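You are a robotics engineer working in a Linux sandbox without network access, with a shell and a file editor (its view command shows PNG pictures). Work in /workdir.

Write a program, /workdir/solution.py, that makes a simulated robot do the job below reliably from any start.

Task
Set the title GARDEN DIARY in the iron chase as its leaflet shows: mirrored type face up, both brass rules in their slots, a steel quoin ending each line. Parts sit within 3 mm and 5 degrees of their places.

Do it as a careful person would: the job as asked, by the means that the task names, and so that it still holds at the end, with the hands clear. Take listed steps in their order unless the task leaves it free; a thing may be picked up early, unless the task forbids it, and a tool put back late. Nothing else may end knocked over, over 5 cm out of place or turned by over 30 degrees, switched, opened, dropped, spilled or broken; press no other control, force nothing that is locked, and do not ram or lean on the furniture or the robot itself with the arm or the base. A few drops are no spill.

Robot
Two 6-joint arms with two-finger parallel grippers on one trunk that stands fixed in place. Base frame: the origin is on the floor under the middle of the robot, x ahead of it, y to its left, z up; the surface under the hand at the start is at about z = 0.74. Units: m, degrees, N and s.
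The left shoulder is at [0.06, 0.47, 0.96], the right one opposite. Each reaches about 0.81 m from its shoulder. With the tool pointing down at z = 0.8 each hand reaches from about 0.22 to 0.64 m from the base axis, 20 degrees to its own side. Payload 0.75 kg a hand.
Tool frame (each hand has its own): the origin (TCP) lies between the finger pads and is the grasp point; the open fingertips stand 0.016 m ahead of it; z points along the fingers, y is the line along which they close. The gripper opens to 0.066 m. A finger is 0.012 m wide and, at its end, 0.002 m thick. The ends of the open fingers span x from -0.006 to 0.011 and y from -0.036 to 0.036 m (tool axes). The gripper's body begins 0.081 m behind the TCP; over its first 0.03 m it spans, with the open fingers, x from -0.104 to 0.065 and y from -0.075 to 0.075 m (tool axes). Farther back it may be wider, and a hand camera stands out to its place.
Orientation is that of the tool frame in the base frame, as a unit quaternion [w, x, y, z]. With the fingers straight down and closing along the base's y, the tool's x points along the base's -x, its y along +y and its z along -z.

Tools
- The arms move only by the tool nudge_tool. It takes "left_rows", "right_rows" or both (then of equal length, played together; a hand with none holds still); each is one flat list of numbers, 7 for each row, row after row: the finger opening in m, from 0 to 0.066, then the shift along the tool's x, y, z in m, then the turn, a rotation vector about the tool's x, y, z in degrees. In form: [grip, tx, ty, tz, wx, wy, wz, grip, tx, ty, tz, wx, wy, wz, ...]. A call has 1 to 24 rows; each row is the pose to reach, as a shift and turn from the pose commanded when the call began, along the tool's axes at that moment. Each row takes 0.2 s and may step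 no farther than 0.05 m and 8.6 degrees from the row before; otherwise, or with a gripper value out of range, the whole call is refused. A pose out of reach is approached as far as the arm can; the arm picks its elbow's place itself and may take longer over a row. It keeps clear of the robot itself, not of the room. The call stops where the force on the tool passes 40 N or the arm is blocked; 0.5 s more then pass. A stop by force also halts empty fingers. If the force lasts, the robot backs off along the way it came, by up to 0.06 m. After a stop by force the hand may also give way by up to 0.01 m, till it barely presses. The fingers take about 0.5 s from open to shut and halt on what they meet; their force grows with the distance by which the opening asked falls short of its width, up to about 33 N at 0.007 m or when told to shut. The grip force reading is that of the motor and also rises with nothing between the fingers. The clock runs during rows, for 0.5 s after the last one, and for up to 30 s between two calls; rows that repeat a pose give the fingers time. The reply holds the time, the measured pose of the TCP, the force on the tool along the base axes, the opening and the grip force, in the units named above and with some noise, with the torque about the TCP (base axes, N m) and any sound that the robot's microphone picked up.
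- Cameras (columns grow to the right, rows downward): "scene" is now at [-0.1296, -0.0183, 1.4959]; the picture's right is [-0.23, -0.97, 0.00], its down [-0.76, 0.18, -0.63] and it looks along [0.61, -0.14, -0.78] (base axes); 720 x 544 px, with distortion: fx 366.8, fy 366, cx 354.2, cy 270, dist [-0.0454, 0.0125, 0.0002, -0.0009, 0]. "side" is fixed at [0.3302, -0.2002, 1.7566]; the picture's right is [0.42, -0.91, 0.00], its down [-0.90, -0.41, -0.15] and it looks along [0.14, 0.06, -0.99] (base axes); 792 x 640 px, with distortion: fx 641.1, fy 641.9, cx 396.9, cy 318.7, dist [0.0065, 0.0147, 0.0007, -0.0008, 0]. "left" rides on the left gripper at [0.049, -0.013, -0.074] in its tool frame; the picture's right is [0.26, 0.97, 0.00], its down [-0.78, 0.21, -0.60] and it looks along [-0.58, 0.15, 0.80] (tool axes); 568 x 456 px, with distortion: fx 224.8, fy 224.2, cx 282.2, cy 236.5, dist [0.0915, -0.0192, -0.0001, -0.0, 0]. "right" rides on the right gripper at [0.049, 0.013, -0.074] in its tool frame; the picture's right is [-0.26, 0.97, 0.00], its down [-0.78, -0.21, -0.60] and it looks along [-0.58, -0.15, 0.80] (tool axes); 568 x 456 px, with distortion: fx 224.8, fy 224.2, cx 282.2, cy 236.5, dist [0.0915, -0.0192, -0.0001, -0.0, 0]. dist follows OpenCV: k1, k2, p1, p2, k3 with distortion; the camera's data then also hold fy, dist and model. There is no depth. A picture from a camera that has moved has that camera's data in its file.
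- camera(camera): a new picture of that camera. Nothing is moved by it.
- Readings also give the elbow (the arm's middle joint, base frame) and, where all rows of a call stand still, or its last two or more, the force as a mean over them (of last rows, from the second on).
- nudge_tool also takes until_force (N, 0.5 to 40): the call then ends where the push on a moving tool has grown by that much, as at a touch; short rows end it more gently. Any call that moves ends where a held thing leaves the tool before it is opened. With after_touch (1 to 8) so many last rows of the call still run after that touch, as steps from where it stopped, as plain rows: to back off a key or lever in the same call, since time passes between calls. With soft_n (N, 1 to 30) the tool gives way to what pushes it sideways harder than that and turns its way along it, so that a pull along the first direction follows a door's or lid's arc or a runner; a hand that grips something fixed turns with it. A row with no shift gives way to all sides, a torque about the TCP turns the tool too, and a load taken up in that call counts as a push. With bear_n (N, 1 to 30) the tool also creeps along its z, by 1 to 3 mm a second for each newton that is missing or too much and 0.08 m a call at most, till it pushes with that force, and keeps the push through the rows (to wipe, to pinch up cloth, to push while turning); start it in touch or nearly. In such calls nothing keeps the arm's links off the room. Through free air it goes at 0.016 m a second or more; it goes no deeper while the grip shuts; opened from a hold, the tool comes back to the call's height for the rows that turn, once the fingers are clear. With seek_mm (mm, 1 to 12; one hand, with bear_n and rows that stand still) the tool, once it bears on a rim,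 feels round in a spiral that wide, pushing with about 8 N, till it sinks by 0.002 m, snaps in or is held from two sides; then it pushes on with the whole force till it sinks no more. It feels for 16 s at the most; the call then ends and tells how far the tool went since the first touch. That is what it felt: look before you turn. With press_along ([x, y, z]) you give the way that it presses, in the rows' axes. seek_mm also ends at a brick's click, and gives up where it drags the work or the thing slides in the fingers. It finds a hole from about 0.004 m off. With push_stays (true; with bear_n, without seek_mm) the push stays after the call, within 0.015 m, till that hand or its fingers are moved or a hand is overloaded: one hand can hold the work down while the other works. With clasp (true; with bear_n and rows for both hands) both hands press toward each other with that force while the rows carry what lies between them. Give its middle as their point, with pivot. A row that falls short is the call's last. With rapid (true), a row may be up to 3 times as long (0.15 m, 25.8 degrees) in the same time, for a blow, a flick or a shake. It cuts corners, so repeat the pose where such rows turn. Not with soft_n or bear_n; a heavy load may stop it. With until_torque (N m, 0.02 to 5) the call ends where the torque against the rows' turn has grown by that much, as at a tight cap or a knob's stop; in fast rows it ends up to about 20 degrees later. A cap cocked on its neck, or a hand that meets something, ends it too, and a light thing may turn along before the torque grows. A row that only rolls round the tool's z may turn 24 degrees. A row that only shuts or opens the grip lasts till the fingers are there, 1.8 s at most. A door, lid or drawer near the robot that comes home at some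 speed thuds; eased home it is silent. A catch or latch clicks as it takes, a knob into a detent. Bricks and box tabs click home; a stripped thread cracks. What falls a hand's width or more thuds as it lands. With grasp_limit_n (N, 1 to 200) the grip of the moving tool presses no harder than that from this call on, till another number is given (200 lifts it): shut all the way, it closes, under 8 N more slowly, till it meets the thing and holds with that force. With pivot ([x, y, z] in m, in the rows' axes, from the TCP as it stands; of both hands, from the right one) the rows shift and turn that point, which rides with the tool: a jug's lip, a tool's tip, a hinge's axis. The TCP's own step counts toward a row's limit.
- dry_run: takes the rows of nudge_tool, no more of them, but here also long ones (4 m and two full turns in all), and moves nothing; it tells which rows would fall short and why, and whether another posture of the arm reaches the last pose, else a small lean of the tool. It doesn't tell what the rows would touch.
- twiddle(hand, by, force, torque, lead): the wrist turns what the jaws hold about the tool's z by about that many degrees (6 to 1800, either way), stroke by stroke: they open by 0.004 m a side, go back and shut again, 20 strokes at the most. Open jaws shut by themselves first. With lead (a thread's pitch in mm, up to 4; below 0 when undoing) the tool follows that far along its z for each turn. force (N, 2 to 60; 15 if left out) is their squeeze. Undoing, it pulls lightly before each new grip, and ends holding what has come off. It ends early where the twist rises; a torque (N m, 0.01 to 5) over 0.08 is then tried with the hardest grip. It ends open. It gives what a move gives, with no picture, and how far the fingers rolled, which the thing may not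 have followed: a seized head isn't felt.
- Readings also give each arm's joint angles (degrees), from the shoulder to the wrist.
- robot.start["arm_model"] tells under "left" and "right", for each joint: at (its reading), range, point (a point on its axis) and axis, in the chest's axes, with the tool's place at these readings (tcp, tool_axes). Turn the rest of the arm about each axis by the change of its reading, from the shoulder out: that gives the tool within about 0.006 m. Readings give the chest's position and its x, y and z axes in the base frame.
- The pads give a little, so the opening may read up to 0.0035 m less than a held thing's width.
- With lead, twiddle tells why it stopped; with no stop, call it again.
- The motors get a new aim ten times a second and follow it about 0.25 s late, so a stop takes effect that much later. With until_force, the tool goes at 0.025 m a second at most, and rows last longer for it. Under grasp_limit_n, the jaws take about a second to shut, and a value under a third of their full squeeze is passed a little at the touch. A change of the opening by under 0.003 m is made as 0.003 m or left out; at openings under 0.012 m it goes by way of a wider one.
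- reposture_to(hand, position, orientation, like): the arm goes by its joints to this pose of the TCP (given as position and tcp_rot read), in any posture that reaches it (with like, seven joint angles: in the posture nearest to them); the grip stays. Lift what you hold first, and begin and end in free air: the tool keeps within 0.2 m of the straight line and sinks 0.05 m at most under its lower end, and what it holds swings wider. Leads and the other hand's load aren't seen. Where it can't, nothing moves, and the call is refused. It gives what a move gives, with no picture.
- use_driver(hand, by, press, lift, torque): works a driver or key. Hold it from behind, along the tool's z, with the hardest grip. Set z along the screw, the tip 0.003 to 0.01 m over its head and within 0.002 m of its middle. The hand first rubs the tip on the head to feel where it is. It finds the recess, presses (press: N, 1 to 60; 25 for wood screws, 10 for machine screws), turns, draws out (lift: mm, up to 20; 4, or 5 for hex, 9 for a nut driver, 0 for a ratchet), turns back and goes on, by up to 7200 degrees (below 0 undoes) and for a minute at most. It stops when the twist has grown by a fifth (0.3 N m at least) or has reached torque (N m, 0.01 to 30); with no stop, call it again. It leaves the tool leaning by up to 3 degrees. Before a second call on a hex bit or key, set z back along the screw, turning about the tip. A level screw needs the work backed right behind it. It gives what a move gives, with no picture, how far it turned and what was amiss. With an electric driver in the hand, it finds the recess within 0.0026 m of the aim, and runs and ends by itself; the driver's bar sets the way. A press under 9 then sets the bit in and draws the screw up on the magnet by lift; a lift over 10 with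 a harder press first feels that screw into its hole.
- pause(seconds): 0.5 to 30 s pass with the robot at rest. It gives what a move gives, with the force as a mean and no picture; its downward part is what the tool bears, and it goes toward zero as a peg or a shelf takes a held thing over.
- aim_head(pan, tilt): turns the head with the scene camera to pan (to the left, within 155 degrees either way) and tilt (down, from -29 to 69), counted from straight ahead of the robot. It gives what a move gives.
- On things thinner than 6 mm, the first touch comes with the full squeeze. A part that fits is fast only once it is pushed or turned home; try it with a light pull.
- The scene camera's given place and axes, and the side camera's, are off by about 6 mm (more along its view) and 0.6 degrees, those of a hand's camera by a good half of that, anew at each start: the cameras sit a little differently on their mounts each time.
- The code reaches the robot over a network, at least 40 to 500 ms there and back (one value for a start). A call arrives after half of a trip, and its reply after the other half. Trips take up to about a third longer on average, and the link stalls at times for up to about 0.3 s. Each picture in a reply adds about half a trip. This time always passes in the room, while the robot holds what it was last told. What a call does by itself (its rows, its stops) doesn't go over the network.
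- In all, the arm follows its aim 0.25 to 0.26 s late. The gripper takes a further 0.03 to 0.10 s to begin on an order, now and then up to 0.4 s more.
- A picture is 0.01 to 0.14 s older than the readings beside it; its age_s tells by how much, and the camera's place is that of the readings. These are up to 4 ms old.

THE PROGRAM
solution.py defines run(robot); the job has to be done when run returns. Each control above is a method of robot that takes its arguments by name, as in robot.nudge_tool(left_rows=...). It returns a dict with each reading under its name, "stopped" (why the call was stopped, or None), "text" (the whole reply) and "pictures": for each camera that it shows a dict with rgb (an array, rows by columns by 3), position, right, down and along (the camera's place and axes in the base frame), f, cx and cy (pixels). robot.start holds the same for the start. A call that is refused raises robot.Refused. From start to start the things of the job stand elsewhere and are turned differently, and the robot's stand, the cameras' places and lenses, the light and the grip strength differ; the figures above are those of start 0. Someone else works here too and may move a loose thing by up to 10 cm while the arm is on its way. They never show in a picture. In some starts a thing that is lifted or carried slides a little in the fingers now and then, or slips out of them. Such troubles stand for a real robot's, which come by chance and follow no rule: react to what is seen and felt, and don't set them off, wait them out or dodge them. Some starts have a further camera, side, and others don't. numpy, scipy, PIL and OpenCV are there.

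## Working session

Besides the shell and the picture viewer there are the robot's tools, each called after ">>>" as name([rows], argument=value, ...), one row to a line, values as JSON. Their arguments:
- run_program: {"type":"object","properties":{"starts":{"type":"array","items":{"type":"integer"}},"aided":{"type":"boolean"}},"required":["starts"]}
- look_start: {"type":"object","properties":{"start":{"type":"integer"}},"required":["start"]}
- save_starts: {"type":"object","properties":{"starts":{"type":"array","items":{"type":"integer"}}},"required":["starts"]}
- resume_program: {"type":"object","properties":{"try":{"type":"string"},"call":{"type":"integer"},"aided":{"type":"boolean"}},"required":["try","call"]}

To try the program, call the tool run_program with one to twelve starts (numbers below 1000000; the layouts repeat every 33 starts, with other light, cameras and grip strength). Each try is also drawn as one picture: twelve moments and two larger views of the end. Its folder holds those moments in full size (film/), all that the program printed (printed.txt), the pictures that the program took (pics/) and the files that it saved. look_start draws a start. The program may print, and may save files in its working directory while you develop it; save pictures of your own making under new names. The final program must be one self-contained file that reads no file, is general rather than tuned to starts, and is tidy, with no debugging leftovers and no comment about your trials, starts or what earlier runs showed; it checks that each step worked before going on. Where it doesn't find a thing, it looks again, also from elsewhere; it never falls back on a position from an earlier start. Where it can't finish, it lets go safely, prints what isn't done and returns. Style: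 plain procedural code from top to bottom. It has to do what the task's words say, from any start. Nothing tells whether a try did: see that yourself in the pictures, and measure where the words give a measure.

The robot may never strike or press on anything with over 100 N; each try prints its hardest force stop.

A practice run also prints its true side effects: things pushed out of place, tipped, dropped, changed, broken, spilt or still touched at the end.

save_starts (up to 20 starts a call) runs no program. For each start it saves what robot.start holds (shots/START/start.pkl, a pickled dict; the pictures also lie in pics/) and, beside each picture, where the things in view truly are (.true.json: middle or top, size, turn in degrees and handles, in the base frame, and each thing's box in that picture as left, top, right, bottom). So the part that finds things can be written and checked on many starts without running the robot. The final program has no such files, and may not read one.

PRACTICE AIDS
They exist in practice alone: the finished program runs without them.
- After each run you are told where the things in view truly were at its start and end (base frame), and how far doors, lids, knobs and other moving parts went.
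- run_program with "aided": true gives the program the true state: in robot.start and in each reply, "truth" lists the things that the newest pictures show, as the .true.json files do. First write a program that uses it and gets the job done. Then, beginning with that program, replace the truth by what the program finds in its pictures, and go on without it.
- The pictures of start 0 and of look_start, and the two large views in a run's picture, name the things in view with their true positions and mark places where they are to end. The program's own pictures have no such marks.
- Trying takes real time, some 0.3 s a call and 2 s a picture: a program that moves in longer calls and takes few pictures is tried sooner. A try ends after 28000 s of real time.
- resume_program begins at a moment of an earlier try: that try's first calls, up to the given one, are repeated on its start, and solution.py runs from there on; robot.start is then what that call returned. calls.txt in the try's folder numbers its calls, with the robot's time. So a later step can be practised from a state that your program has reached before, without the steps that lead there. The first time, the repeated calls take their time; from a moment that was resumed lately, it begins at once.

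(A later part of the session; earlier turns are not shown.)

```bash
cd /workdir && cat src/40_arm.py src/50_survey.py
```

```text
# ---------------------------------------------------------------- the arms

JOINTS = [0, 1, 3, 4, 5, 6]   # the six real ones among the seven readings


def camera_pose(picture):
    return pose(squared_up(np.array([picture["right"], picture["down"], picture["along"]]).T), picture["position"])


def set_up_arm(start, hand):
    model = start["arm_model"][hand]
    chest = pose(squared_up(np.array(start["chest axes"]).T), start["chest position"])
    axes = np.array(model["axis"])[JOINTS] @ chest[:3, :3].T
    zero = np.radians(model["at"])[JOINTS]
    home = chest @ pose(squared_up(np.array(model["tool_axes"]).T), model["tcp"])
    mount = inverse(home) @ camera_pose(start["pictures"][hand])
    ARMS[hand] = dict(points=apply(chest, np.array(model["point"])[JOINTS]), zero=zero, home=home,
                      axes=axes / np.linalg.norm(axes, axis=1, keepdims=True), given_mount=mount,
                      mount=mount, offsets=np.zeros(6), sense=np.sign(axes[0, 2]), q=zero, aim=home,
                      opening=OPEN, gap=start[hand + "_finger_gap"])


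def forward(arm, q):
    """The tool's pose at the joint angles q, and its Jacobian."""
    T, axes, points = np.eye(4), [], []
    for axis, point, angle in zip(arm["axes"], arm["points"], q - arm["zero"]):
        axes.append(T[:3, :3] @ axis)
        points.append(apply(T, point))
        rotation = turn(axis * angle)
        T = T @ pose(rotation, point - rotation @ point)
    T = T @ arm["home"]
    return T, np.vstack([np.cross(axes, T[:3, 3] - np.array(points)).T, np.array(axes).T])


def backward(arm, T, q):
    """The joint angles near q that bring the tool to T, or as near as they can."""
    for _ in range(25):
        here, jacobian = forward(arm, q)
        miss = np.r_[T[:3, 3] - here[:3, 3], Rotation.from_matrix(T[:3, :3] @ here[:3, :3].T).as_rotvec()]
        if np.abs(miss).max() < 1e-6:
            break
        step = np.linalg.solve(jacobian.T @ jacobian + 1e-6 * np.eye(6), jacobian.T @ miss)
        q = q + step * min(1, 0.4 / np.abs(step).max())
        q[2] = max(q[2], 0.3)
    return q


def tool_pose(hand):
    """Where the tool truly is."""
    arm = ARMS[hand]
    return forward(arm, arm["q"] + arm["offsets"])[0]


def from_shoulder(hand, point):
    """Distance and bearing of a point from a shoulder, seen from above."""
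    x, y = np.asarray(point)[:2] - ARMS[hand]["points"][0, :2]
    return np.hypot(x, y), np.degrees(np.arctan2(y, x))


def posture(hand, T):
    """The joint readings at which the tool is truly at T, with the elbow up."""
    arm = ARMS[hand]
    bearing = from_shoulder(hand, T[:3, 3])[1]
    usual = [arm["sense"] * bearing, 35, 70, 0, 75, arm["sense"] * (bearing - yaw_of(T @ DOWN))]
    q = backward(arm, T, np.radians(usual)) - arm["offsets"]
    q[5] = wrap(q[5], 2 * np.pi)
    return q


def reachable(hand, T, spare=0.0):
    """Whether the arm takes this pose well inside its joints' ranges; spare is a further margin in degrees."""
    arm = ARMS[hand]
    if from_shoulder(hand, T[:3, 3] - 0.2 * T[:3, 2])[0] > 0.61:
        return False
    q = posture(hand, T)
    met = np.linalg.norm(forward(arm, q + arm["offsets"])[0][:3, 3] - T[:3, 3]) < 1e-3
    _, shoulder, elbow, twisted, bent, rolled = np.degrees(q)
    return bool(met and shoulder < 67 - spare and 34 + 2 * spare < elbow < 150 and abs(twisted) < 100
                and 15 < bent < 122 and abs(rolled) < 171 - 2 * spare)


def lag_limits(hand, q):
    """How far the joints rest from their aims: after turning forward, and after turning back."""
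    reach = from_shoulder(hand, forward(ARMS[hand], q)[0][:3, 3])[0]
    return np.radians([[-0.18, 0.35, -0.3, -0.2, -0.25, -0.25], [0.18, 0.4 + 3.3 * reach, 0.45, 0.2, 0.25, 0.3]])


def take_readings(reply):
    for hand, arm in ARMS.items():
        w, x, y, z = reply[hand + "_tcp_rot"]
        read = pose(Rotation.from_quat([x, y, z, w]).as_matrix(), reply[hand + "_position"])
        arm["q"] = backward(arm, read, np.radians(reply[hand + "_joint angles"])[JOINTS])
        arm["gap"] = reply[hand + "_finger_gap"]


def send(hand, aims):
    """Plays the motors' aims as rows. Returns whether all of them ran."""
    arm = ARMS[hand]
    steps, last = [], arm["aim"]
    for aim in aims:
        step = twist(inverse(last) @ aim)
        count = int(max(np.linalg.norm(step[:3]) / 0.048, np.linalg.norm(step[3:]) / np.radians(8.2))) + 1
        steps += [last @ untwist(step * (i + 1) / count) for i in range(count)]
        last = aim
    for first in range(0, len(steps), 20):
        chunk = steps[first:first + 20]
        rows = [[arm["opening"], *twist(inverse(arm["aim"]) @ aim) * np.repeat([1, 180 / np.pi], 3)] for aim in chunk]
        reply = WORLD["robot"].nudge_tool(**{hand + "_rows": np.ravel(rows).tolist()})
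        take_readings(reply)
        arm["aim"] = chunk[-1]
        if reply["stopped"] or "short by" in reply["text"]:
            arm["aim"] = forward(arm, arm["q"])[0]
            return False
    return True


def line_to(hand, begin, target, stride):
    """Postures along a straight line from the posture begin to a true pose. What is held upright stays upright."""
    arm, end = ARMS[hand], posture(hand, target)
    origin = forward(arm, begin + arm["offsets"])[0]
    swing = arm["sense"] * np.degrees(end[0] - begin[0] - end[5] + begin[5])
    swing += wrap(yaw_of(target @ inverse(origin)) - swing)
    rest = twist(target @ inverse(spin("z", swing) @ origin))[3:]
    way = target[:3, 3] - origin[:3, 3]
    count = int(max(np.linalg.norm(way) / stride, (abs(swing) + np.degrees(np.linalg.norm(rest))) / 7.6)) + 1
    return [backward(arm, pose(turn(share * rest) @ about("z", share * swing) @ origin[:3, :3], origin[:3, 3] + share * way),
                     begin + share * (end - begin) + arm["offsets"]) - arm["offsets"]
            for share in np.arange(1, count + 1) / count]


def move(hand, *targets, opening=None, stride=0.035, dwell=0):
    """Takes the tool through the true poses given, leading each joint by its friction. Returns whether it ran on."""
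    arm = ARMS[hand]
    if opening is not None:
        arm["opening"] = float(np.clip(opening, 0, OPEN))
    path = [arm["q"]]
    for target in targets:
        path += line_to(hand, path[-1], target, stride)
    led = np.ptp(path, axis=0) > np.radians(0.1)
    lag, aims = arm["q"] - backward(arm, arm["aim"], arm["q"]), []
    for before, q in zip(path, path[1:]):
        lag = np.clip(lag - 25 * (q - before) * led, *lag_limits(hand, q))
        aims.append(forward(arm, q - lag)[0])
    aims = aims or [arm["aim"]]
    return send(hand, aims + aims[-1:] * dwell)


def off_by(hand, T):
    """How far the tool is from a pose, a degree counted as 1.2 mm."""
    miss = twist(inverse(T) @ tool_pose(hand))
    return max(np.linalg.norm(miss[:3]), 0.07 * np.linalg.norm(miss[3:]))


def learn_aim(hand, T):
    """After a move through free air to T: what it missed by tells where the motors truly aim."""
    arm = ARMS[hand]
    miss = arm["q"] - posture(hand, T)
    arm["aim"] = forward(arm, backward(arm, arm["aim"], arm["q"]) + miss - 0.4 * np.clip(miss, -0.01, 0.01))[0]


def settle(hand, T, tolerance):
    """Brings the tool to rest at T, each time from above, so that friction acts alike. Returns whether it is there."""
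    for _ in range(5):
        if not move(hand, *(shift(z=z) @ T for z in (0.02, 0.02, 0.015, 0.01, 0.006, 0.003, 0))) or off_by(hand, T) > 0.006:
            return False
        learn_aim(hand, T)
        if off_by(hand, T) < tolerance:
            break
    return off_by(hand, T) < 2 * tolerance


def lifted(T):
    """A pose raised, if need be, to the height at which the fingers pass over everything on the table."""
    return shift(z=max(0, CARRY - apply(T, PINCH)[2])) @ T


def travel(hand, T, opening=None):
    """Goes up, over and down to a pose in free air, once the other hand is aside. Returns whether it got there."""
    if WORLD["working"] not in (hand, None):
        park(WORLD["working"], ASIDE)
    WORLD["working"] = hand
    for _ in range(3):
        up, over = lifted(tool_pose(hand)), lifted(T)
        if not move(hand, up, up, over, over, T, opening=opening, dwell=1):
            return False
        learn_aim(hand, T)
        if off_by(hand, T) < 0.012:
            return True
    return False


def park(hand, place=PARK):
    travel(hand, shift(*place[hand]) @ DOWN)
    WORLD["working"] = None


# ---------------------------------------------------------------- the cameras

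def look(camera):
    """A new picture, with the camera's best known pose T and the pixels that show the room."""
    view = dict(WORLD["robot"].camera(camera=camera)["pictures"][camera], camera=camera)
    view["image"] = view["rgb"].astype(np.float32)
    if camera in ARMS:
        arm = ARMS[camera]
        arm["q"] = view["q"] = backward(arm, camera_pose(view) @ inverse(arm["given_mount"]), arm["q"])
        view["gap"] = arm["gap"]
        return aligned(view)
    return dict(view, T=camera_pose(view), open=np.ones(view["rgb"].shape[:2], np.uint8))


def aligned(view):
    """A hand's picture under the arm's present calibration."""
    arm = ARMS[view["camera"]]
    return dict(view, T=forward(arm, view["q"] + arm["offsets"])[0] @ arm["mount"],
                open=past_fingers(view, arm["mount"], view["gap"], 2))


def measure_mount(views):
    """Finds the camera's place on its hand from the outline of the fingers. Returns whether that outline was met."""
    arm, view = ARMS[views[0]["camera"]], views[0]
    light = np.log(cv2.GaussianBlur(np.max([v["image"].max(2) for v in views], 0), (0, 0), 0.7) + 40)
    points, ahead, inside = [], [], []
    for side in (-1, 1):
        corners = finger_points(FINGER_END, side, view["gap"])
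        for a, b, shares in ((0, 1, np.linspace(0.05, 0.92, 10)), (1, 2, np.linspace(0.25, 0.75, 6)), (4, 3, np.linspace(0.3, 0.92, 10))):
            points += [corners[a] + share * (corners[b] - corners[a]) for share in shares]
            ahead += [corners[a] + (share + 0.01) * (corners[b] - corners[a]) for share in shares]
            inside += [corners.mean(0)] * len(shares)

    def pixels(error, points):
        return project(view, apply(inverse(arm["given_mount"] @ untwist(error)), points))

    error, leeway = np.zeros(6), np.array([0.003, 0.003, 0.005, 0.005, 0.005, 0.005])
    for reach in (20, 12, 8, 5, 3):
        at = pixels(error, points)
        normals = (pixels(error, ahead) - at) @ [[0, 1], [-1, 0]]
        normals *= (np.sign(((at - pixels(error, inside)) * normals).sum(1)) / np.linalg.norm(normals, axis=1))[:, None]
        steps = np.arange(-reach, reach + 0.1, 0.25)
        slope = gaussian_filter1d(sample(light, at[:, None] + steps[None, :, None] * normals[:, None]), 2, axis=1, order=1)
        found = at + steps[slope.argmax(1), None] * normals
        error = least_squares(lambda e: np.r_[((pixels(e, points) - found) * normals).sum(1), e / leeway], error,
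                              x_scale=leeway, loss="cauchy", f_scale=max(1, reach / 4)).x
    met = np.mean(np.abs(((pixels(error, points) - found) * normals).sum(1)) < 1) > 0.75
    if met:
        arm["mount"] = arm["given_mount"] @ untwist(error)
    return met


def calibrate(hand, sightings):
    """Fits the joints' zero errors so that each upright landmark stands at one place in all pictures.

    A sighting is (view, fit, name of the landmark, height of its foot). Returns the typical miss in metres."""
    arm = ARMS[hand]
    names = sorted({name for _, _, name, _ in sightings})
    first = {name: view["T"] @ fit["T"] for view, fit, name, _ in sightings}
    floor = np.diag(np.square([0.0004] * 3 + [0.004] * 3))
    weights = [np.linalg.cholesky(np.linalg.inv(4 * np.linalg.inv(fit["information"] + np.eye(6)) + floor)).T
               for _, fit, _, _ in sightings]

    def misses(x):
        mount = arm["mount"] @ untwist(x[6:12])
        cameras = {id(view): view for view, _, _, _ in sightings}
        cameras = {key: forward(arm, view["q"] + x[:6])[0] @ mount for key, view in cameras.items()}
        places = dict(zip(names, x[12:].reshape(-1, 3)))
        return [twist(inverse(cameras[id(view)] @ fit["T"]) @ flat(*places[name][:2], z, np.degrees(places[name][2])))
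                for view, fit, name, z in sightings]

    leeway = np.r_[np.radians([2.5] * 6), 0.0004, 0.0004, 0.0006, 0.004, 0.004, 0.004]
    x = np.r_[arm["offsets"], np.zeros(6), np.ravel([[*first[name][:2, 3], np.radians(yaw_of(first[name]))] for name in names])]
    for loss in ("soft_l1", "cauchy"):
        x = least_squares(lambda x: np.r_[np.ravel([w @ m for w, m in zip(weights, misses(x))]), x[:12] / leeway], x,
                          loss=loss, f_scale=2.0, x_scale="jac", max_nfev=30).x
    typical = np.median(np.linalg.norm(np.array(misses(x))[:, :2], axis=1))
    arm["offsets"], arm["mount"] = x[:6], arm["mount"] @ untwist(x[6:12])
    return typical
# ---------------------------------------------------------------- what lies where

class Trouble(Exception):
    """The job cannot go on."""


def within(T, half, points, margin=0.0):
    """Which points lie over a rectangle of the given half sizes at the pose T."""
    local = (np.asarray(points)[..., :2] - T[:2, 3]) @ T[:2, :2]
    return (np.abs(local) < np.asarray(half)[:2] + margin).all(-1)


def ground_at(point):
    """Height and colour of what a loose part stands on."""
    if any(within(tray, np.array(TRAY) / 2, point) for tray in WORLD["trays"].values()):
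        return TABLE + TRAY_FLOOR, TRAY_COLOUR
    return TABLE, TABLE_COLOUR


def chase_in(view):
    """The empty chase in the head's picture, turned so that its lighter strip lies along the second line, or None."""
    for _, _, x, y, yaw in scan(view, ["chase"], np.arange(0.25, 0.8, 0.005), np.arange(-0.55, 0.35, 0.005), TABLE + FRAME, 0.4)[:3]:
        fit = fit_model(view, inverse(view["T"]) @ flat(x, y, TABLE, yaw), chase_model(),
                        (0.01, 0.01, 0.002, 0.005, 0.005, 0.1), (4, 2), spacing=0.005)
        strips = grid(np.linspace(-0.07, 0.07, 29), np.array([1, -1]) * (CHANNEL[1] + SLOT[0]) / 2, STRIP)
        first, second = np.median(brightness(sample(view["image"], project(view, apply(fit["T"], strips)))), axis=1)
        if fit["share"] > 0.6 and 0.04 < abs(first - second) < 0.5:
            T = view["T"] @ fit["T"]
            return flat(*T[:2, 3], TABLE, yaw_of(T) + 180 * (first > second))
    return None


def find_chase_and_trays():
    for pan, tilt in ((-12, 50), (-25, 55), (5, 55), (-12, 40), (-12, 62)):
        WORLD["robot"].aim_head(pan=pan, tilt=tilt)
        view = look("scene")
        table, shown = overhead(view, np.arange(0.25, 0.6, 0.005), np.arange(-0.5, 0.3, 0.005), TABLE)
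        wood = greyness(cv2.blur(view["image"], (3, 3))) < 1.45 * np.percentile(greyness(table[shown]), 30)
        trays = scan(dict(view, open=wood.astype(np.uint8)), ["tray"], np.arange(0.15, 0.9, 0.008),
                     np.arange(-0.8, 0.5, 0.008), TABLE + 0.008, 0.45)[:2]
        WORLD["chase"] = chase_in(view)
        if WORLD["chase"] is not None and len(trays) == 2:
            for hand, (_, _, x, y, yaw) in zip(HANDS, sorted(trays, key=lambda tray: tray[3])):
                T = view["T"] @ fit_model(view, inverse(view["T"]) @ flat(x, y, TABLE, yaw), tray_model(),
                                          (0.01, 0.01, 0.0005, 0.002, 0.002, 0.1), (6, 3), spacing=0.005)["T"]
                WORLD["trays"][hand] = flat(*T[:2, 3], TABLE, yaw_of(T))
            return
    raise Trouble("the chase and the two trays were not found")


def fit_part(view, kind, T, rough=False):
    """Measures an upright part near the pose T. The leeway is wide while the arm is not calibrated."""
    leeway = (0.01, 0.01, 0.008, 0.07, 0.07, 0.2) if rough else (0.01, 0.01, 0.002, 0.008, 0.008, 0.2)
    reaches = (14, 8, 3, 2) if kind == "rule" else (6, 3, 2)
    fit = fit_model(view, inverse(view["T"]) @ T, part_model(kind), leeway, reaches, ground=ground_at(T[:3, 3])[1])
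    least = 0.45 if kind == "rule" else 0.8 - 0.12 * (fit["T"][2, 3] < 0.16)
    fit["sure"] = fit["share"] > least and fit["count"] > (45 if kind == "quoin" else 70)
    fit["merit"] = fit["count"] * fit["share"] ** 4
    return fit


def parts_in(view, kinds=tuple(SIZE), rough=False, near=None):
    """The upright loose parts in a hand's picture, or only those near a pose, as (kind, fit)."""
    xs, ys = (np.arange(-0.24, 0.24, 0.002) + middle for middle in view["T"][:2, 3])
    if near is not None:
        xs, ys = (np.arange(-0.11, 0.11, 0.002) + middle for middle in near[:2, 3])
    spots = []
    for match in scan(view, kinds, xs, ys, TABLE + 0.024, 0.6):
        wanted = near is None or apart(near, shift(*match[2:4])) < (0.04 if match[1] == "rule" else 0.02)
        if wanted and not within(WORLD["chase"], OUTER, match[2:4], -0.005):
            spot = next((s for s in spots if np.hypot(*np.subtract(s[0][2:4], match[2:4])) < 0.012), None)
            spots.append([match]) if spot is None else spot.append(match)
    found = []
    for spot in spots:
        fits = [(kind, fit_part(view, kind, flat(x, y, ground_at((x, y))[0], yaw), rough)) for _, kind, x, y, yaw in spot[:4]]
        found += sorted((f for f in fits if f[1]["sure"]), key=lambda f: f[1]["merit"])[-1:]
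    found.sort(key=lambda f: -f[1]["count"])
    return [f for i, f in enumerate(found)
            if all(np.linalg.norm(f[1]["T"][:3, 3] - other[1]["T"][:3, 3]) > 0.015 for other in found[:i])]


def upright(T):
    return flat(*T[:2, 3], ground_at(T[:3, 3])[0], yaw_of(T))


def forget(part):
    WORLD["loose"] = [other for other in WORLD["loose"] if other is not part]


def note_part(kind, T, merit=np.inf):
    """Enters a part in the list of loose ones, unless something else has been seen better in that place."""
    rivals = [p for p in WORLD["loose"] if apart(p["T"], T) < (0.06 if p["kind"] == kind == "rule" else 0.014)]
    if any(rival["merit"] > merit for rival in rivals):
        return None
    for rival in rivals:
        forget(rival)
    if kind in EITHER_WAY and abs(wrap(yaw_of(T) - next((yaw_of(rival["T"]) for rival in rivals), -90))) > 90:
        T = T @ spin("z", 180)
    WORLD["loose"].append(dict(kind=kind, T=T, merit=min(merit, 1000)))
    return WORLD["loose"][-1]


def note_parts_in(view):
    for kind, fit in parts_in(view):
        note_part(kind, upright(view["T"] @ fit["T"]), fit["merit"])


def viewpoint(hand, point, yaw, lean=0.0, distance=0.2):
    """A reachable pose from which the hand's camera sees a point clear of the fingers, or None."""
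    bearing = from_shoulder(hand, point)[1]
    sight = ARMS[hand]["mount"] @ shift(0, -0.55 * distance, 0.835 * distance)
    for more in (0, 10, 20, 30, 40):
        rotation = (spin("z", bearing) @ spin("y", -lean - more) @ spin("z", yaw - bearing) @ DOWN)[:3, :3]
        T = pose(rotation, np.asarray(point) - rotation @ sight[:3, 3])
        T[2, 3] = max(T[2, 3], 0.82 + 0.001 * abs(lean + more))
        if T[0, 3] < 0.62 and reachable(hand, T, 2):
            return T
    return None


def survey(hand):
    """Looks at the hand's tray from several sides and calibrates the arm on the letters there. Returns the pictures."""
    tray = WORLD["trays"][hand][:3, 3] + [0, 0, 0.025]
    bearing = from_shoulder(hand, tray)[1]
    views, sightings = [], []
    for attempt in range(3):
        stations = ((-0.05, 0.04, -100, 0, 0.19), (-0.03, -0.05, -70, 15, 0.21), (-0.09, 0.0, -20, -10, 0.17),
                    (0.03, 0.0, 0, 25, 0.23), (-0.03, 0.0, 30, 0, 0.24), (-0.03, 0.06, 75, 18, 0.19), (-0.05, -0.04, 110, 0, 0.19))
        for x, y, yaw, lean, distance in stations:
            T = viewpoint(hand, tray + [x + 0.04 * attempt, y, 0], bearing + yaw + 15 * attempt, lean, distance)
            if T is not None and travel(hand, T, OPEN):
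                views.append(look(hand))
        if not views or not measure_mount(views):
            continue
        sightings = [(view, fit, kind, TABLE + TRAY_FLOOR) for view in map(aligned, views)
                     for kind, fit in parts_in(view, LETTERS, rough=True)
                     if within(WORLD["trays"][hand], np.array(TRAY) / 2, (view["T"] @ fit["T"])[:3, 3], 0.02)]
        if len(sightings) >= 12 and calibrate(hand, sightings) < 0.0012:
            return views
    raise Trouble(f"the {hand} arm could not be calibrated")


def match_arms(left_views):
    """Corrects the shoulders' zeros, which one arm cannot tell alone, so that both arms see a letter in one place."""
    letters = [(kind, (view["T"] @ fit["T"])[:3, 3]) for view in map(aligned, left_views) for kind, fit in parts_in(view, LETTERS)]
    for _, point in sorted(letters, key=lambda letter: from_shoulder("right", letter[1])[0])[:12:4]:
        T = viewpoint("right", point + [0, 0, 0.023], from_shoulder("right", point)[1])
        if T is None or not travel("right", T, OPEN):
            continue
        view = look("right")
        seen = [(kind, (view["T"] @ fit["T"])[:3, 3]) for kind, fit in parts_in(view, LETTERS)]
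        pairs = [(a, b) for kind, a in letters for other, b in seen if kind == other and np.linalg.norm(a - b) < 0.04]
        if pairs:
            middle = np.mean(pairs, axis=(0, 1))
            swings = [np.cross(ARMS[hand]["axes"][0], middle - ARMS[hand]["points"][0])[:2] for hand in HANDS]
            angles = np.linalg.solve(np.transpose(swings), np.median([a - b for a, b in pairs], axis=0)[:2])
            ARMS["right"]["offsets"][0] += angles[0]
            ARMS["left"]["offsets"][0] -= angles[1]
            return


def known(kind):
    """The loose parts of a kind, the nearest to the right arm first."""
    return sorted((p for p in WORLD["loose"] if p["kind"] == kind), key=lambda p: from_shoulder("right", p["T"][:3, 3])[0])


def search(kind, wanted, near, radius=1.0):
    """Looks over the table, outward from a point, till so many loose parts of a kind are known."""
    spots = [(near[0], near[1], yaw) for yaw in (0, 90, -90)]
    spots += [(x, y, yaw) for yaw in (0, 70) for x in np.arange(0.3, 0.7, 0.12) for y in np.arange(-0.6, 0.4, 0.15)]
    for x, y, yaw in sorted(spots, key=lambda s: np.hypot(s[0] - near[0], s[1] - near[1]) + 0.3 * (s[2] == 70)):
        if len(known(kind)) >= wanted:
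            return
        hand = min(HANDS, key=lambda hand: from_shoulder(hand, (x, y))[0])
        T = viewpoint(hand, (x, y, TABLE + 0.023), from_shoulder(hand, (x, y))[1] + yaw)
        if np.hypot(x - near[0], y - near[1]) < radius and T is not None and travel(hand, T, OPEN):
            note_parts_in(look(hand))
```

```bash
cd /workdir && cat src/60_handling.py src/70_chase.py
```

```text
# ---------------------------------------------------------------- taking parts up and putting them down

def grip(kind, quarters=0, lean=0.0):
    """The tool's pose in the frame of a part that it holds: so many quarter turns round it, the camera's side leant down."""
    back = 0.7 * max(0.0, 0.0095 - SIZE[kind][0] / 2) * (quarters % 2 == 0)
    return shift(-back, 0, GRIP_HEIGHT) @ spin("z", 90 * quarters) @ DOWN @ spin("y", -lean) @ shift(*-PINCH)


def width_held(kind, hold):
    return np.abs(hold[:2, 1]) @ SIZE[kind][:2]


def outline(half, spacing=0.006):
    """Points round a rectangle of the given half sizes."""
    corners = np.array([[1, 1, 0], [-1, 1, 0], [-1, -1, 0], [1, -1, 0]]) * [*half[:2], 0]
    return np.vstack([np.linspace(a, b, int(np.linalg.norm(b - a) / spacing) + 2) for a, b in zip(corners, np.roll(corners, 1, 0))])


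def clearance(points, T, half):
    """The least distance of points from a rectangle, seen from above; negative if one lies inside."""
    beyond = np.abs((points[:, :2] - T[:2, 3]) @ T[:2, :2]) - np.asarray(half)[:2]
    return np.min(np.linalg.norm(np.maximum(beyond, 0), axis=1) + np.minimum(beyond.max(1), 0), initial=1.0)


def footprints(but=None):
    """The loose parts as rectangles."""
    return [(part["T"], np.array(SIZE[part["kind"]]) / 2) for part in WORLD["loose"] if part is not but]


def finger_room(T, opening, part):
    """How far the open fingers at the pose T stay from other parts and from the chase."""
    edges = np.vstack([np.linspace(FINGER_END[a], FINGER_END[b], 6) for a, b in ((1, 0), (3, 4), (1, 3))])
    points = apply(T, np.vstack([finger_points(edges, side, opening) for side in (-1, 1)]))
    points = points[points[:, 2] < TABLE + 0.034]
    return min(clearance(points, *rectangle) for rectangle in footprints(part) + [(WORLD["chase"], OUTER)])


def grasps(hand, part, plain=False):
    """The ways in which a hand can take a part, the easiest first, as (grip, pose of the tool, opening).

    A plain grasp is the one in which parts are set. Others come in leant or askew, and the jaws turn the part straight."""
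    kind = part["kind"]
    ways = [(abs(lean) + 2.5 * abs(skew) + 8 * (quarters % 2), quarters, lean, skew)
            for quarters in ((0, 2) if kind == "rule" else range(4))
            for lean in (0, 10, -10, 20, -20, 30, -30, 40) for skew in ((0,) if kind == "rule" else (0, 12, -12, 24, -24))]
    for _, quarters, lean, skew in [(0, 0, 0, 0)] if plain else sorted(ways):
        hold = grip(kind, quarters, lean)
        T = part["T"] @ spin("z", skew) @ hold
        if reachable(hand, T, 1) and reachable(hand, lifted(T), 1):
            span = width_held(kind, spin("z", skew) @ hold)
            for opening in (span + 0.018, span + 0.011):
                if finger_room(T, opening, part) > 0.003:
                    yield hold, T, opening
                    break


def pick(hand, part, grasp):
    """Takes a part after a last look at it. Returns the grip as it truly is, or None if the hand stays empty."""
    kind, (hold, T, opening) = part["kind"], grasp
    from_part = inverse(part["T"]) @ T
    hover = shift(*0.025 * T[:2, 0], 2 * HOVER) @ T if kind == "rule" else shift(z=HOVER) @ T
    if not travel(hand, hover if reachable(hand, hover) else shift(z=HOVER) @ T, opening):
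        return None
    view = look(hand)
    seen = [(other, view["T"] @ fit["T"]) for other, fit in parts_in(view, near=part["T"])]
    fresh = note_part(*seen[0]) if seen else None
    forget(part)
    if fresh is None or fresh["kind"] != kind:
        note_parts_in(view)
        return None
    T = fresh["T"] @ from_part
    if abs(wrap(yaw_of(fresh["T"]) - yaw_of(part["T"]))) > 10 or not reachable(hand, T) or finger_room(T, opening, fresh) < 0.001:
        return None
    if not (move(hand, shift(z=0.024) @ T) and settle(hand, T, 0.002)):
        return None
    truly = inverse(T @ inverse(hold)) @ tool_pose(hand)
    move(hand, opening=0)
    if not holds(hand, kind, hold):
        move(hand, opening=opening)
        return None
    forget(fresh)
    return centred(truly, hold)


def centred(truly, hold):
    """A grip once the jaws have shut: they leave the part its errors along and round the line between them only."""
    miss = twist(inverse(hold) @ truly)
    return hold @ untwist(miss * [1, 0, 1, 0, 1, 0])


def holds(hand, kind, hold):
    return -0.0045 < ARMS[hand]["gap"] - width_held(kind, hold) < 0.002


def free_spot(hand, kind, hold):
    """A pose on the bare table where a hand can put a part down and the right hand can take it plainly, or None."""
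    half = np.array(SIZE[kind][:2]) / 2 + (0, 0.016)
    things = footprints() + [(WORLD["chase"], OUTER)] + [(tray, np.array(TRAY) / 2) for tray in WORLD["trays"].values()]
    spots = []
    for x in np.arange(0.26, 0.42, 0.015):
        for y in np.arange(-0.36, 0.09, 0.015):
            for yaw in range(-180, 180, 30):
                T = flat(x, y, TABLE, yaw)
                reaches = [from_shoulder(h, apply(T @ g, (0, 0, -0.2)))[0] for h, g in ((hand, hold), ("right", grip(kind)))]
                if max(reaches) < 0.58:
                    points = apply(T, outline(half, 0.015))
                    room = min(points[:, 0].min() - TABLE_EDGE, *(clearance(points, *thing) for thing in things))
                    spots.append((max(*reaches, 0.5) - 3 * min(room, 0.025) + 1e-5 * abs(yaw), room, x, y, yaw))
    for _, room, x, y, yaw in sorted(spots):
        T = flat(x, y, TABLE, yaw)
        if room > 0.006 and reachable(hand, T @ hold, 2) and reachable("right", T @ grip(kind), 4):
            return T
    return None


def put_down(hand, kind, hold):
    """Stands a held part on a free spot of the table and lets go of it there. Returns whether it did."""
    spot = free_spot(hand, kind, hold)
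    if spot is None:
        raise Trouble("there is no free spot on the table")
    T = spot @ hold
    if not (travel(hand, shift(z=0.03) @ T) and holds(hand, kind, hold) and move(hand, shift(z=-0.006) @ T, stride=0.008)):
        return False
    note_part(kind, upright(tool_pose(hand) @ inverse(hold)))
    move(hand, opening=width_held(kind, hold) + 0.016)
    move(hand, lifted(tool_pose(hand)), stride=0.02)
    return True
# ---------------------------------------------------------------- the chase

@functools.cache
def places():
    """The parts in the leaflet's order, as (kind, pose in the chase)."""
    letters, quoins = [], []
    for line, y in zip(LINES, np.array([1, -1]) * np.mean(CHANNEL)):
        x = INNER[0]
        for kind in line[:-1]:
            x -= 0.00018 + WIDTHS[kind]
            letters.append((kind, shift(x + WIDTHS[kind] / 2, y, BED)))
        quoins.append(("quoin", shift((x - INNER[0]) / 2, y, BED)))
    return letters + [("rule", shift(0, side * np.mean(SLOT), BED)) for side in (1, -1)] + quoins


def set_parts_model(but=None):
    return [box for index, T in WORLD["set"].items() if index != but for box in placed(part_model(places()[index][0]), T)]


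def measure_chase(view, held=()):
    """Measures the chase in a hand's picture, near where it was last seen. Returns whether it is there."""
    last = WORLD["chase"]
    guess = flat(*last[:3, 3], yaw_of(last))
    fit = fit_model(view, inverse(view["T"]) @ guess, chase_model(), (0.006, 0.006, 0.002, 0.008, 0.008, 0.06), (10, 5, 2),
                    set_parts_model() + placed(held, inverse(guess)), spacing=0.003)
    if fit["share"] < 0.55 or fit["count"] < 60:
        return False
    WORLD["chase"] = view["T"] @ fit["T"]
    return True


def find_chase(held=()):
    """Looks for the chase with the right hand's camera, from farther off each time; held is a model in the tool's frame."""
    for distance, aside in ((0.22, 0), (0.27, 40), (0.3, -40), (0.34, 80), (0.34, -80)):
        last = WORLD["chase"]
        T = viewpoint("right", last[:3, 3], from_shoulder("right", last[:3, 3])[1] + aside, 0, distance)
        if T is None or not travel("right", T):
            continue
        view = look("right")
        xs, ys = (np.arange(-0.26, 0.26, 0.005) + middle for middle in last[:2, 3])
        matches = scan(view, ["chase"], xs, ys, TABLE + FRAME, 0.25)[:5]
        for guess in [last] + [flat(x, y, TABLE, yaw_of(last) + wrap(yaw - yaw_of(last), 180)) for _, _, x, y, yaw in matches]:
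            WORLD["chase"] = guess
            if all(measure_chase(view, placed(held, tool_pose("right"))) for _ in range(2)):
                return
        WORLD["chase"] = last
    raise Trouble("the chase was not found")


def workable(chase, spare):
    """Whether the right hand reaches every place of the chase at this pose."""
    return all(reachable("right", chase @ places()[i][1] @ grip(places()[i][0]), spare) for i in (0, 6, 13, 14, 15, 16))


def working_place():
    """The nearest pose to which the chase slides freely and where it is well in the right hand's reach, or None."""
    chase = WORLD["chase"]
    things = footprints() + [(tray, np.array(TRAY) / 2) for tray in WORLD["trays"].values()]
    rim, choices = apply(chase, outline(OUTER, 0.012)), []
    for x in np.arange(0.33, 0.52, 0.01):
        for y in np.arange(-0.26, -0.04, 0.01):
            way = np.array([x, y, chase[2, 3]]) - chase[:3, 3]
            swept = np.vstack([rim + share * way for share in np.linspace(0.15, 1, 8)])
            room = min(swept[:, 0].min() - TABLE_EDGE, *(clearance(swept, *thing) for thing in things))
            reach = from_shoulder("right", (x, y))[0]
            choices.append((np.linalg.norm(way) + 2 * max(reach - 0.47, 0) + 8 * max(0.012 - room, 0), *way))
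    moved = (shift(*way) @ chase for _, *way in sorted(choices))
    return next((T for T in moved if workable(T, 3)), None)


def handles(way):
    """Reachable poses for pinching a strip of the chase and drawing it that way, as (pose of the tool, strip's width)."""
    chase, choices = WORLD["chase"], []
    outer = (CHANNEL[1] + SLOT[0]) / 2
    for y, width in ((0, 2 * CHANNEL[0]), (outer, SLOT[0] - CHANNEL[1]), (-outer, SLOT[0] - CHANNEL[1])):
        for x in np.arange(-0.06, 0.061, 0.015):
            point = apply(chase, (x, y, STRIP - 0.0055))
            arm = point - chase[:3, 3]
            askew = abs(np.cross(arm, way)[2]) / np.linalg.norm(way) + max(0, -arm @ way / np.linalg.norm(way))
            choices += [(askew + 0.002 * lean + 0.02 * (y != 0), *point, width, lean) for lean in (0, 8, 16, 24)]
    for _, x, y, z, width, lean in sorted(choices):
        bearing = from_shoulder("right", (x, y))[1]
        for yaw in sorted(yaw_of(chase) + np.array([0, 180]), key=lambda yaw: abs(wrap(yaw - bearing))):
            T = flat(x, y, z, bearing) @ spin("y", -lean) @ spin("z", yaw - bearing) @ DOWN @ shift(*-PINCH)
            if all(reachable("right", U, 1) for U in (T, lifted(T), shift(*way) @ T)):
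                yield T, width


def draw_chase_near():
    """Slides the chase over the table till the right hand reaches all of it."""
    for _ in range(6):
        find_chase()
        if workable(WORLD["chase"], 2):
            return
        goal = working_place()
        if goal is None:
            break
        way = goal[:3, 3] - WORLD["chase"][:3, 3]
        T, width = next(handles(way), (None, 0))
        if T is None:
            break
        from_chase = inverse(WORLD["chase"]) @ T
        if not (travel("right", shift(z=0.03) @ T, width + 0.008) and measure_chase(look("right"))):
            continue
        T = WORLD["chase"] @ from_chase
        if settle("right", shift(z=0.01) @ T, 0.0012) and move("right", T, stride=0.004):
            move("right", opening=width - 0.004)
            lead = np.zeros(2)
            for share in [*np.linspace(0, 1, int(np.linalg.norm(way) / 0.035) + 2)[1:], 1]:
                wanted = shift(*share * way) @ T
                if not move("right", shift(*lead) @ wanted, stride=0.01, dwell=1):
                    break
                lead = np.clip(lead + 0.8 * (wanted - tool_pose("right"))[:2, 3], -0.04, 0.04)
            here = tool_pose("right")
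            WORLD["chase"] = shift(*(here - T)[:2, 3]) @ WORLD["chase"]
            move("right", here)
            move("right", opening=width + 0.006)
    raise Trouble("the chase could not be drawn into reach")
```

```bash
cd /workdir && cat src/80_setting.py src/90_run.py; cat dev/tail.py dev/logs.py; cat tmp/expgo.py
```

```text
# ---------------------------------------------------------------- setting a part in the chase

def measure_held(view, kind, hold):
    """The grip as the right hand's picture shows it; a part may have slid in the fingers."""
    seen = inverse(hold @ ARMS["right"]["mount"])
    near, far = (fit_model(view, seen, part_model(kind), leeway, reaches, ground=FURNITURE[0], spacing=0.001) for leeway, reaches in (
        ((0.001, 0.0003, 0.001, 0.004, 0.015, 0.004), (5, 3, 2)), ((0.005, 0.0003, 0.005, 0.004, 0.15, 0.004), (16, 10, 5, 2))))
    fit = far if far["share"] > near["share"] + 0.08 else near
    return centred(inverse(ARMS["right"]["mount"] @ fit["T"]), hold) if fit["share"] > 0.45 and fit["count"] > 30 else hold


def room_ahead(index):
    """The free length between a place and the part that stands before it in its line, or the frame."""
    kind, place = places()[index]
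    ends = [T[0, 3] - SIZE[places()[other][0]][0] / 2 for other, T in WORLD["set"].items()
            if abs(T[1, 3] - place[1, 3]) < 0.01 and T[0, 3] > place[0, 3]]
    return min(ends, default=INNER[0]) - place[0, 3] - SIZE[kind][0] / 2


def shoulder_side(seat):
    return np.sign(apply(inverse(seat), ARMS["right"]["points"][0])[1])


def way_in(index):
    """Poses of a part on its way into its place: tilted, one edge dips in, finds the wall, and the rest follows.

    A step gives that edge's distance from the end and from the wall, its height over the strips (mm), roll and pitch."""
    kind, place = places()[index]
    back = 2.5 + 1000 * max(0.0, -room_ahead(index))
    if kind == "rule":
        steps = ((4, 2.5, 3, 10, 2.5), (4, 2.5, -3.5, 10, 2.5), (2, -3, -4.5, 10, 2.5), (-9, -3, -4.5, 10, 2.5),
                 (-9, -3, -5, 10, 0), (-8, -3, -8, 3, 0), (-8, 0, -11, 0, 0), (0, 0, -13, 0, 0))
    else:
        entry = -1.2 if kind == "quoin" else back
        steps = ((back, 1.8, 4, 7, 0), (entry, 1.8, 2.5, 7, 0), (entry, 1.8, -3.5, 7, 0), (entry, -3.5, -5, 7, 0),
                 (entry, -2.5, -7.5, 3, 0), (0, 0, -8, 0, 0), (0, 0, -13, 0, 0))
    seat = WORLD["chase"] @ place
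    side = shoulder_side(seat)
    corner = np.array(SIZE[kind]) * (0.5, 0.5 * side, 0)
    return [seat @ shift(*corner + (-end / 1000, -side * wall / 1000, STRIP - BED + height / 1000))
            @ spin("x", -side * roll) @ spin("y", pitch) @ shift(*-corner) for end, wall, height, roll, pitch in steps]


def insert(index, hold):
    """Sets the part that the right hand holds and lets go of it. Returns whether it went home."""
    kind, place = places()[index]
    for _ in range(5):
        above = shift(z=0.018) @ way_in(index)[0] @ shift(x=-0.03 * (kind == "rule")) @ hold
        if not (travel("right", above) and holds("right", kind, hold)):
            return False
        view = look("right")
        hold = measure_held(view, kind, hold)
        held = placed(part_model(kind), inverse(hold))
        if not measure_chase(view, placed(held, tool_pose("right"))):
            find_chase(held)
            if not workable(WORLD["chase"], 0):
                return False
            continue
        first, *rest = (T @ hold for T in way_in(index))
        if not (settle("right", first, 0.0012) and holds("right", kind, hold)):
            continue
        move("right", *rest, stride=0.002, dwell=1)
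        reached = inverse(WORLD["chase"] @ place) @ tool_pose("right") @ inverse(hold)
        if reached[2, 3] < 0.0035 and holds("right", kind, hold):
            move("right", opening=SIZE[kind][1] + 0.009)
            move("right", shift(z=0.04) @ WORLD["chase"] @ place @ hold, stride=0.01)
            return True
    return False


def check_seat(view, index):
    """Whether a picture in which the chase is measured shows a part seated in its place. Notes where it stands."""
    kind, place = places()[index]
    stood = WORLD["set"].get(index, place)
    leeway = (0.002, 0.0004, 0.004, 0.005, 0.06, 0.003) if kind == "rule" else (0.003, 0.002, 0.002, 0.03, 0.03, 0.05)
    fit = fit_model(view, inverse(view["T"]) @ WORLD["chase"] @ stood, part_model(kind), leeway,
                    (8, 4, 2), placed(chase_model() + set_parts_model(index), inverse(stood)), spacing=0.001)
    T = inverse(WORLD["chase"]) @ view["T"] @ fit["T"]
    corners = np.array(SIZE[kind]) * [[x, y, 1] for x in (-0.5, 0.5) for y in (-0.5, 0.5)]
    seated = fit["share"] > 0.45 and fit["count"] > 30 and (np.abs(apply(T, corners) - apply(place, corners)) < (0.005, 0.0025, 0.004)).all()
    if seated:
        WORLD["set"][index] = shift(T[0, 3], *place[1:3, 3])
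    return seated


def look_at_place(index):
    """A picture of a place in the chase; a rule's is taken aslant, so that its height shows."""
    kind, place = places()[index]
    seat = WORLD["chase"] @ place
    slant = spin("x", -22 * shoulder_side(seat)) @ shift(-0.03, 0, 0.08) if kind == "rule" else shift(z=0.04)
    if off_by("right", seat @ slant @ grip(kind)) > 0.01:
        travel("right", seat @ slant @ grip(kind), OPEN)
    return look("right")
# ---------------------------------------------------------------- the job

def unset(kind):
    """How many parts of a kind are still to be set."""
    return sum(other == kind and index not in WORLD["set"] for index, (other, _) in enumerate(places()))


def fetch(kind):
    """Brings a part of this kind into the right hand, in the plain grip. Returns that grip."""
    for _ in range(10):
        search(kind, 1, WORLD["chase"][:3, 3])
        ways = ((hand, plain, part, grasp) for hand, plain in (("right", True), ("right", False), ("left", False))
                for part in known(kind) for grasp in grasps(hand, part, plain) if hand == "left" or part["T"][1, 3] < 0.02)
        hand, plain, part, grasp = next(ways, (None,) * 4)
        if hand is None:
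            raise Trouble(f"no {kind} was found within reach")
        hold = pick(hand, part, grasp)
        if hold is not None and plain:
            return hold
        if hold is not None:
            put_down(hand, kind, hold)
        search(kind, unset(kind), tool_pose(hand)[:3, 3], 0.25)
    raise Trouble(f"no {kind} could be taken")


def set_part(index):
    kind = places()[index][0]
    for _ in range(5):
        hold = fetch(kind)
        if insert(index, hold):
            view = look_at_place(index)
            WORLD["set"][index] = places()[index][1]
            if measure_chase(view) and check_seat(view, index):
                return
            print("DEV seat not confirmed", index)
            return
        if holds("right", kind, hold):
            put_down("right", kind, hold)
            draw_chase_near()
        else:
            print("DEV lost", index)
            search(kind, unset(kind), tool_pose("right")[:3, 3], 0.25)
    raise Trouble(f"{kind} did not go in")


def prepare():
    for hand in HANDS:
        park(hand)
    find_chase_and_trays()
    left_views, right_views = survey("left"), survey("right")
    match_arms(left_views)
    for view in left_views + right_views:
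        note_parts_in(aligned(view))
    draw_chase_near()


def run(robot):
    WORLD.update(robot=robot, working=None, trays={}, loose=[], set={})
    for hand in HANDS:
        set_up_arm(robot.start, hand)
    prepare()
    for index in range(len(places())):
        set_part(index)
    park("right")


# ---- dev logging (not part of the final program)
import pickle as _pk, time as _tm, traceback as _tb, builtins as _bi, copy as _cp
np.set_printoptions(precision=2, suppress=True, linewidth=200)
LOG = []
def _state():
    return dict(arms=_cp.deepcopy(ARMS), world=_cp.deepcopy({k: v for k, v in WORLD.items() if k != 'robot'}))
class _Rec:
    def __init__(s, r): s.r = r; s.start = r.start; s.Refused = r.Refused; s.n = globals().get('_N0', 0)
    def __getattr__(s, k):
        def f(**kw):
            t = _tm.time(); rep = getattr(s.r, k)(**kw); s.n += 1
            LOG.append(dict(k='call', n=s.n, name=k, kw=kw, dt=_tm.time() - t, text=rep.get('text', '')[-1500:], r={a: b for a, b in rep.items() if a not in ('pictures', 'text')}))
            if rep.get('stopped'): print('STOPPED', s.n, rep['stopped'][:110])
            return rep
        return f
_look, _move = look, move
def look(camera):
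    v = _look(camera)
    LOG.append(dict(k='view', n=WORLD['robot'].n, v={a: b for a, b in v.items() if a not in ('image', 'open', 'rgb')}, png=cv2.imencode('.png', v['rgb'])[1], **_state()))
    return v
def move(hand, *t, **kw):
    q0 = ARMS[hand]['q'].copy(); ok = _move(hand, *t, **kw); a = ARMS[hand]
    LOG.append(dict(k='move', n=WORLD['robot'].n, h=hand, q0=q0, q=a['q'].copy(), qa=backward(a, a['aim'], a['q']), goal=posture(hand, t[-1]) if t else q0, T=tool_pose(hand), targets=t, kw=kw, gap=a['gap'], ok=ok))
    return ok
def _slim(x):
    if isinstance(x, dict): return 'view' if 'rgb' in x else {k: _slim(v) for k, v in x.items()}
    if isinstance(x, (list, tuple)): return [_slim(v) for v in x]
    return x
def _spy(name, state=False):
    fn = globals()[name]
    def f(*a, **kw):
        LOG.append(dict(k='in', name=name, n=WORLD['robot'].n, a=_slim(a), **(_state() if state else {})))
        r = fn(*a, **kw)
        LOG.append(dict(k='out', name=name, n=WORLD['robot'].n, a=_slim(a), r=_slim(r), chase=WORLD.get('chase'), cpu=_tm.process_time()))
        return r
    globals()[name] = f
for _n in 'pick put_down insert fetch survey draw_chase_near search set_part inspect stand_up'.split():
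    if _n in globals(): _spy(_n, True)
for _n in 'measure_held measure_chase settle calibrate find_chase check_seat'.split():
    if _n in globals(): _spy(_n)
_fit = fit_model
def fit_model(view, guess, model, *a, **kw):
    r = _fit(view, guess, model, *a, **kw)
    LOG.append(dict(k='fit', n=WORLD['robot'].n, what='chase' if len(model) > 5 else model[-1]['relief'] or '%.0fx%.0f' % tuple(model[0]['half'][:2] * 2000), guess=guess, T=r['T'], share=r['share'], count=r['count']))
    return r
def _wrap(fn):
    def run(robot):
        t0 = _tm.time(); c0 = _tm.process_time(); rec = _Rec(robot)
        try: fn(rec)
        except Exception: print(_tb.format_exc()[-900:])
        finally:
            print('calls', rec.n, 'pics', sum(e['k'] == 'view' for e in LOG), 'real', round(_tm.time() - t0), 'cpu', round(_tm.process_time() - c0))
            _pk.dump(dict(log=LOG, end=_state()), open('log.pkl', 'wb'))
    return run
import pickle,cv2,numpy as np,copy,json,glob
def getlog(run):
    p=glob.glob('/workdir/runs/%s*/log.pkl'%run)[0]
    return pickle.load(open(p,'rb'))
def restore(G,e):
    G['ARMS'].clear();G['ARMS'].update(copy.deepcopy(e['arms']));G['WORLD'].clear();G['WORLD'].update(copy.deepcopy(e['world']))
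def view_of(G,e,re=True):
    rgb=cv2.imdecode(e['png'],1);v=dict(e['v'],rgb=rgb,image=rgb.astype(np.float32))
    if v['camera']=='scene' or v['camera']=='side': return dict(v,open=np.ones(rgb.shape[:2],np.uint8))
    return G['aligned'](v)
def truth(s):
    out={}
    for f in glob.glob('/workdir/shots/%d/pics/*.true.json'%(s%33)):
        for t in json.load(open(f))['things']: out[json.dumps(t.get('name'))+str(t.get('centre'))]=t
    return list(out.values())
_sp, _se = set_part, search
def set_part(index):
    try: _sp(index)
    except Trouble as t: print('TROUBLE', index, t)
def search(kind, wanted, near, radius=0.1): _se(kind, wanted, near, min(radius, 0.12))
```

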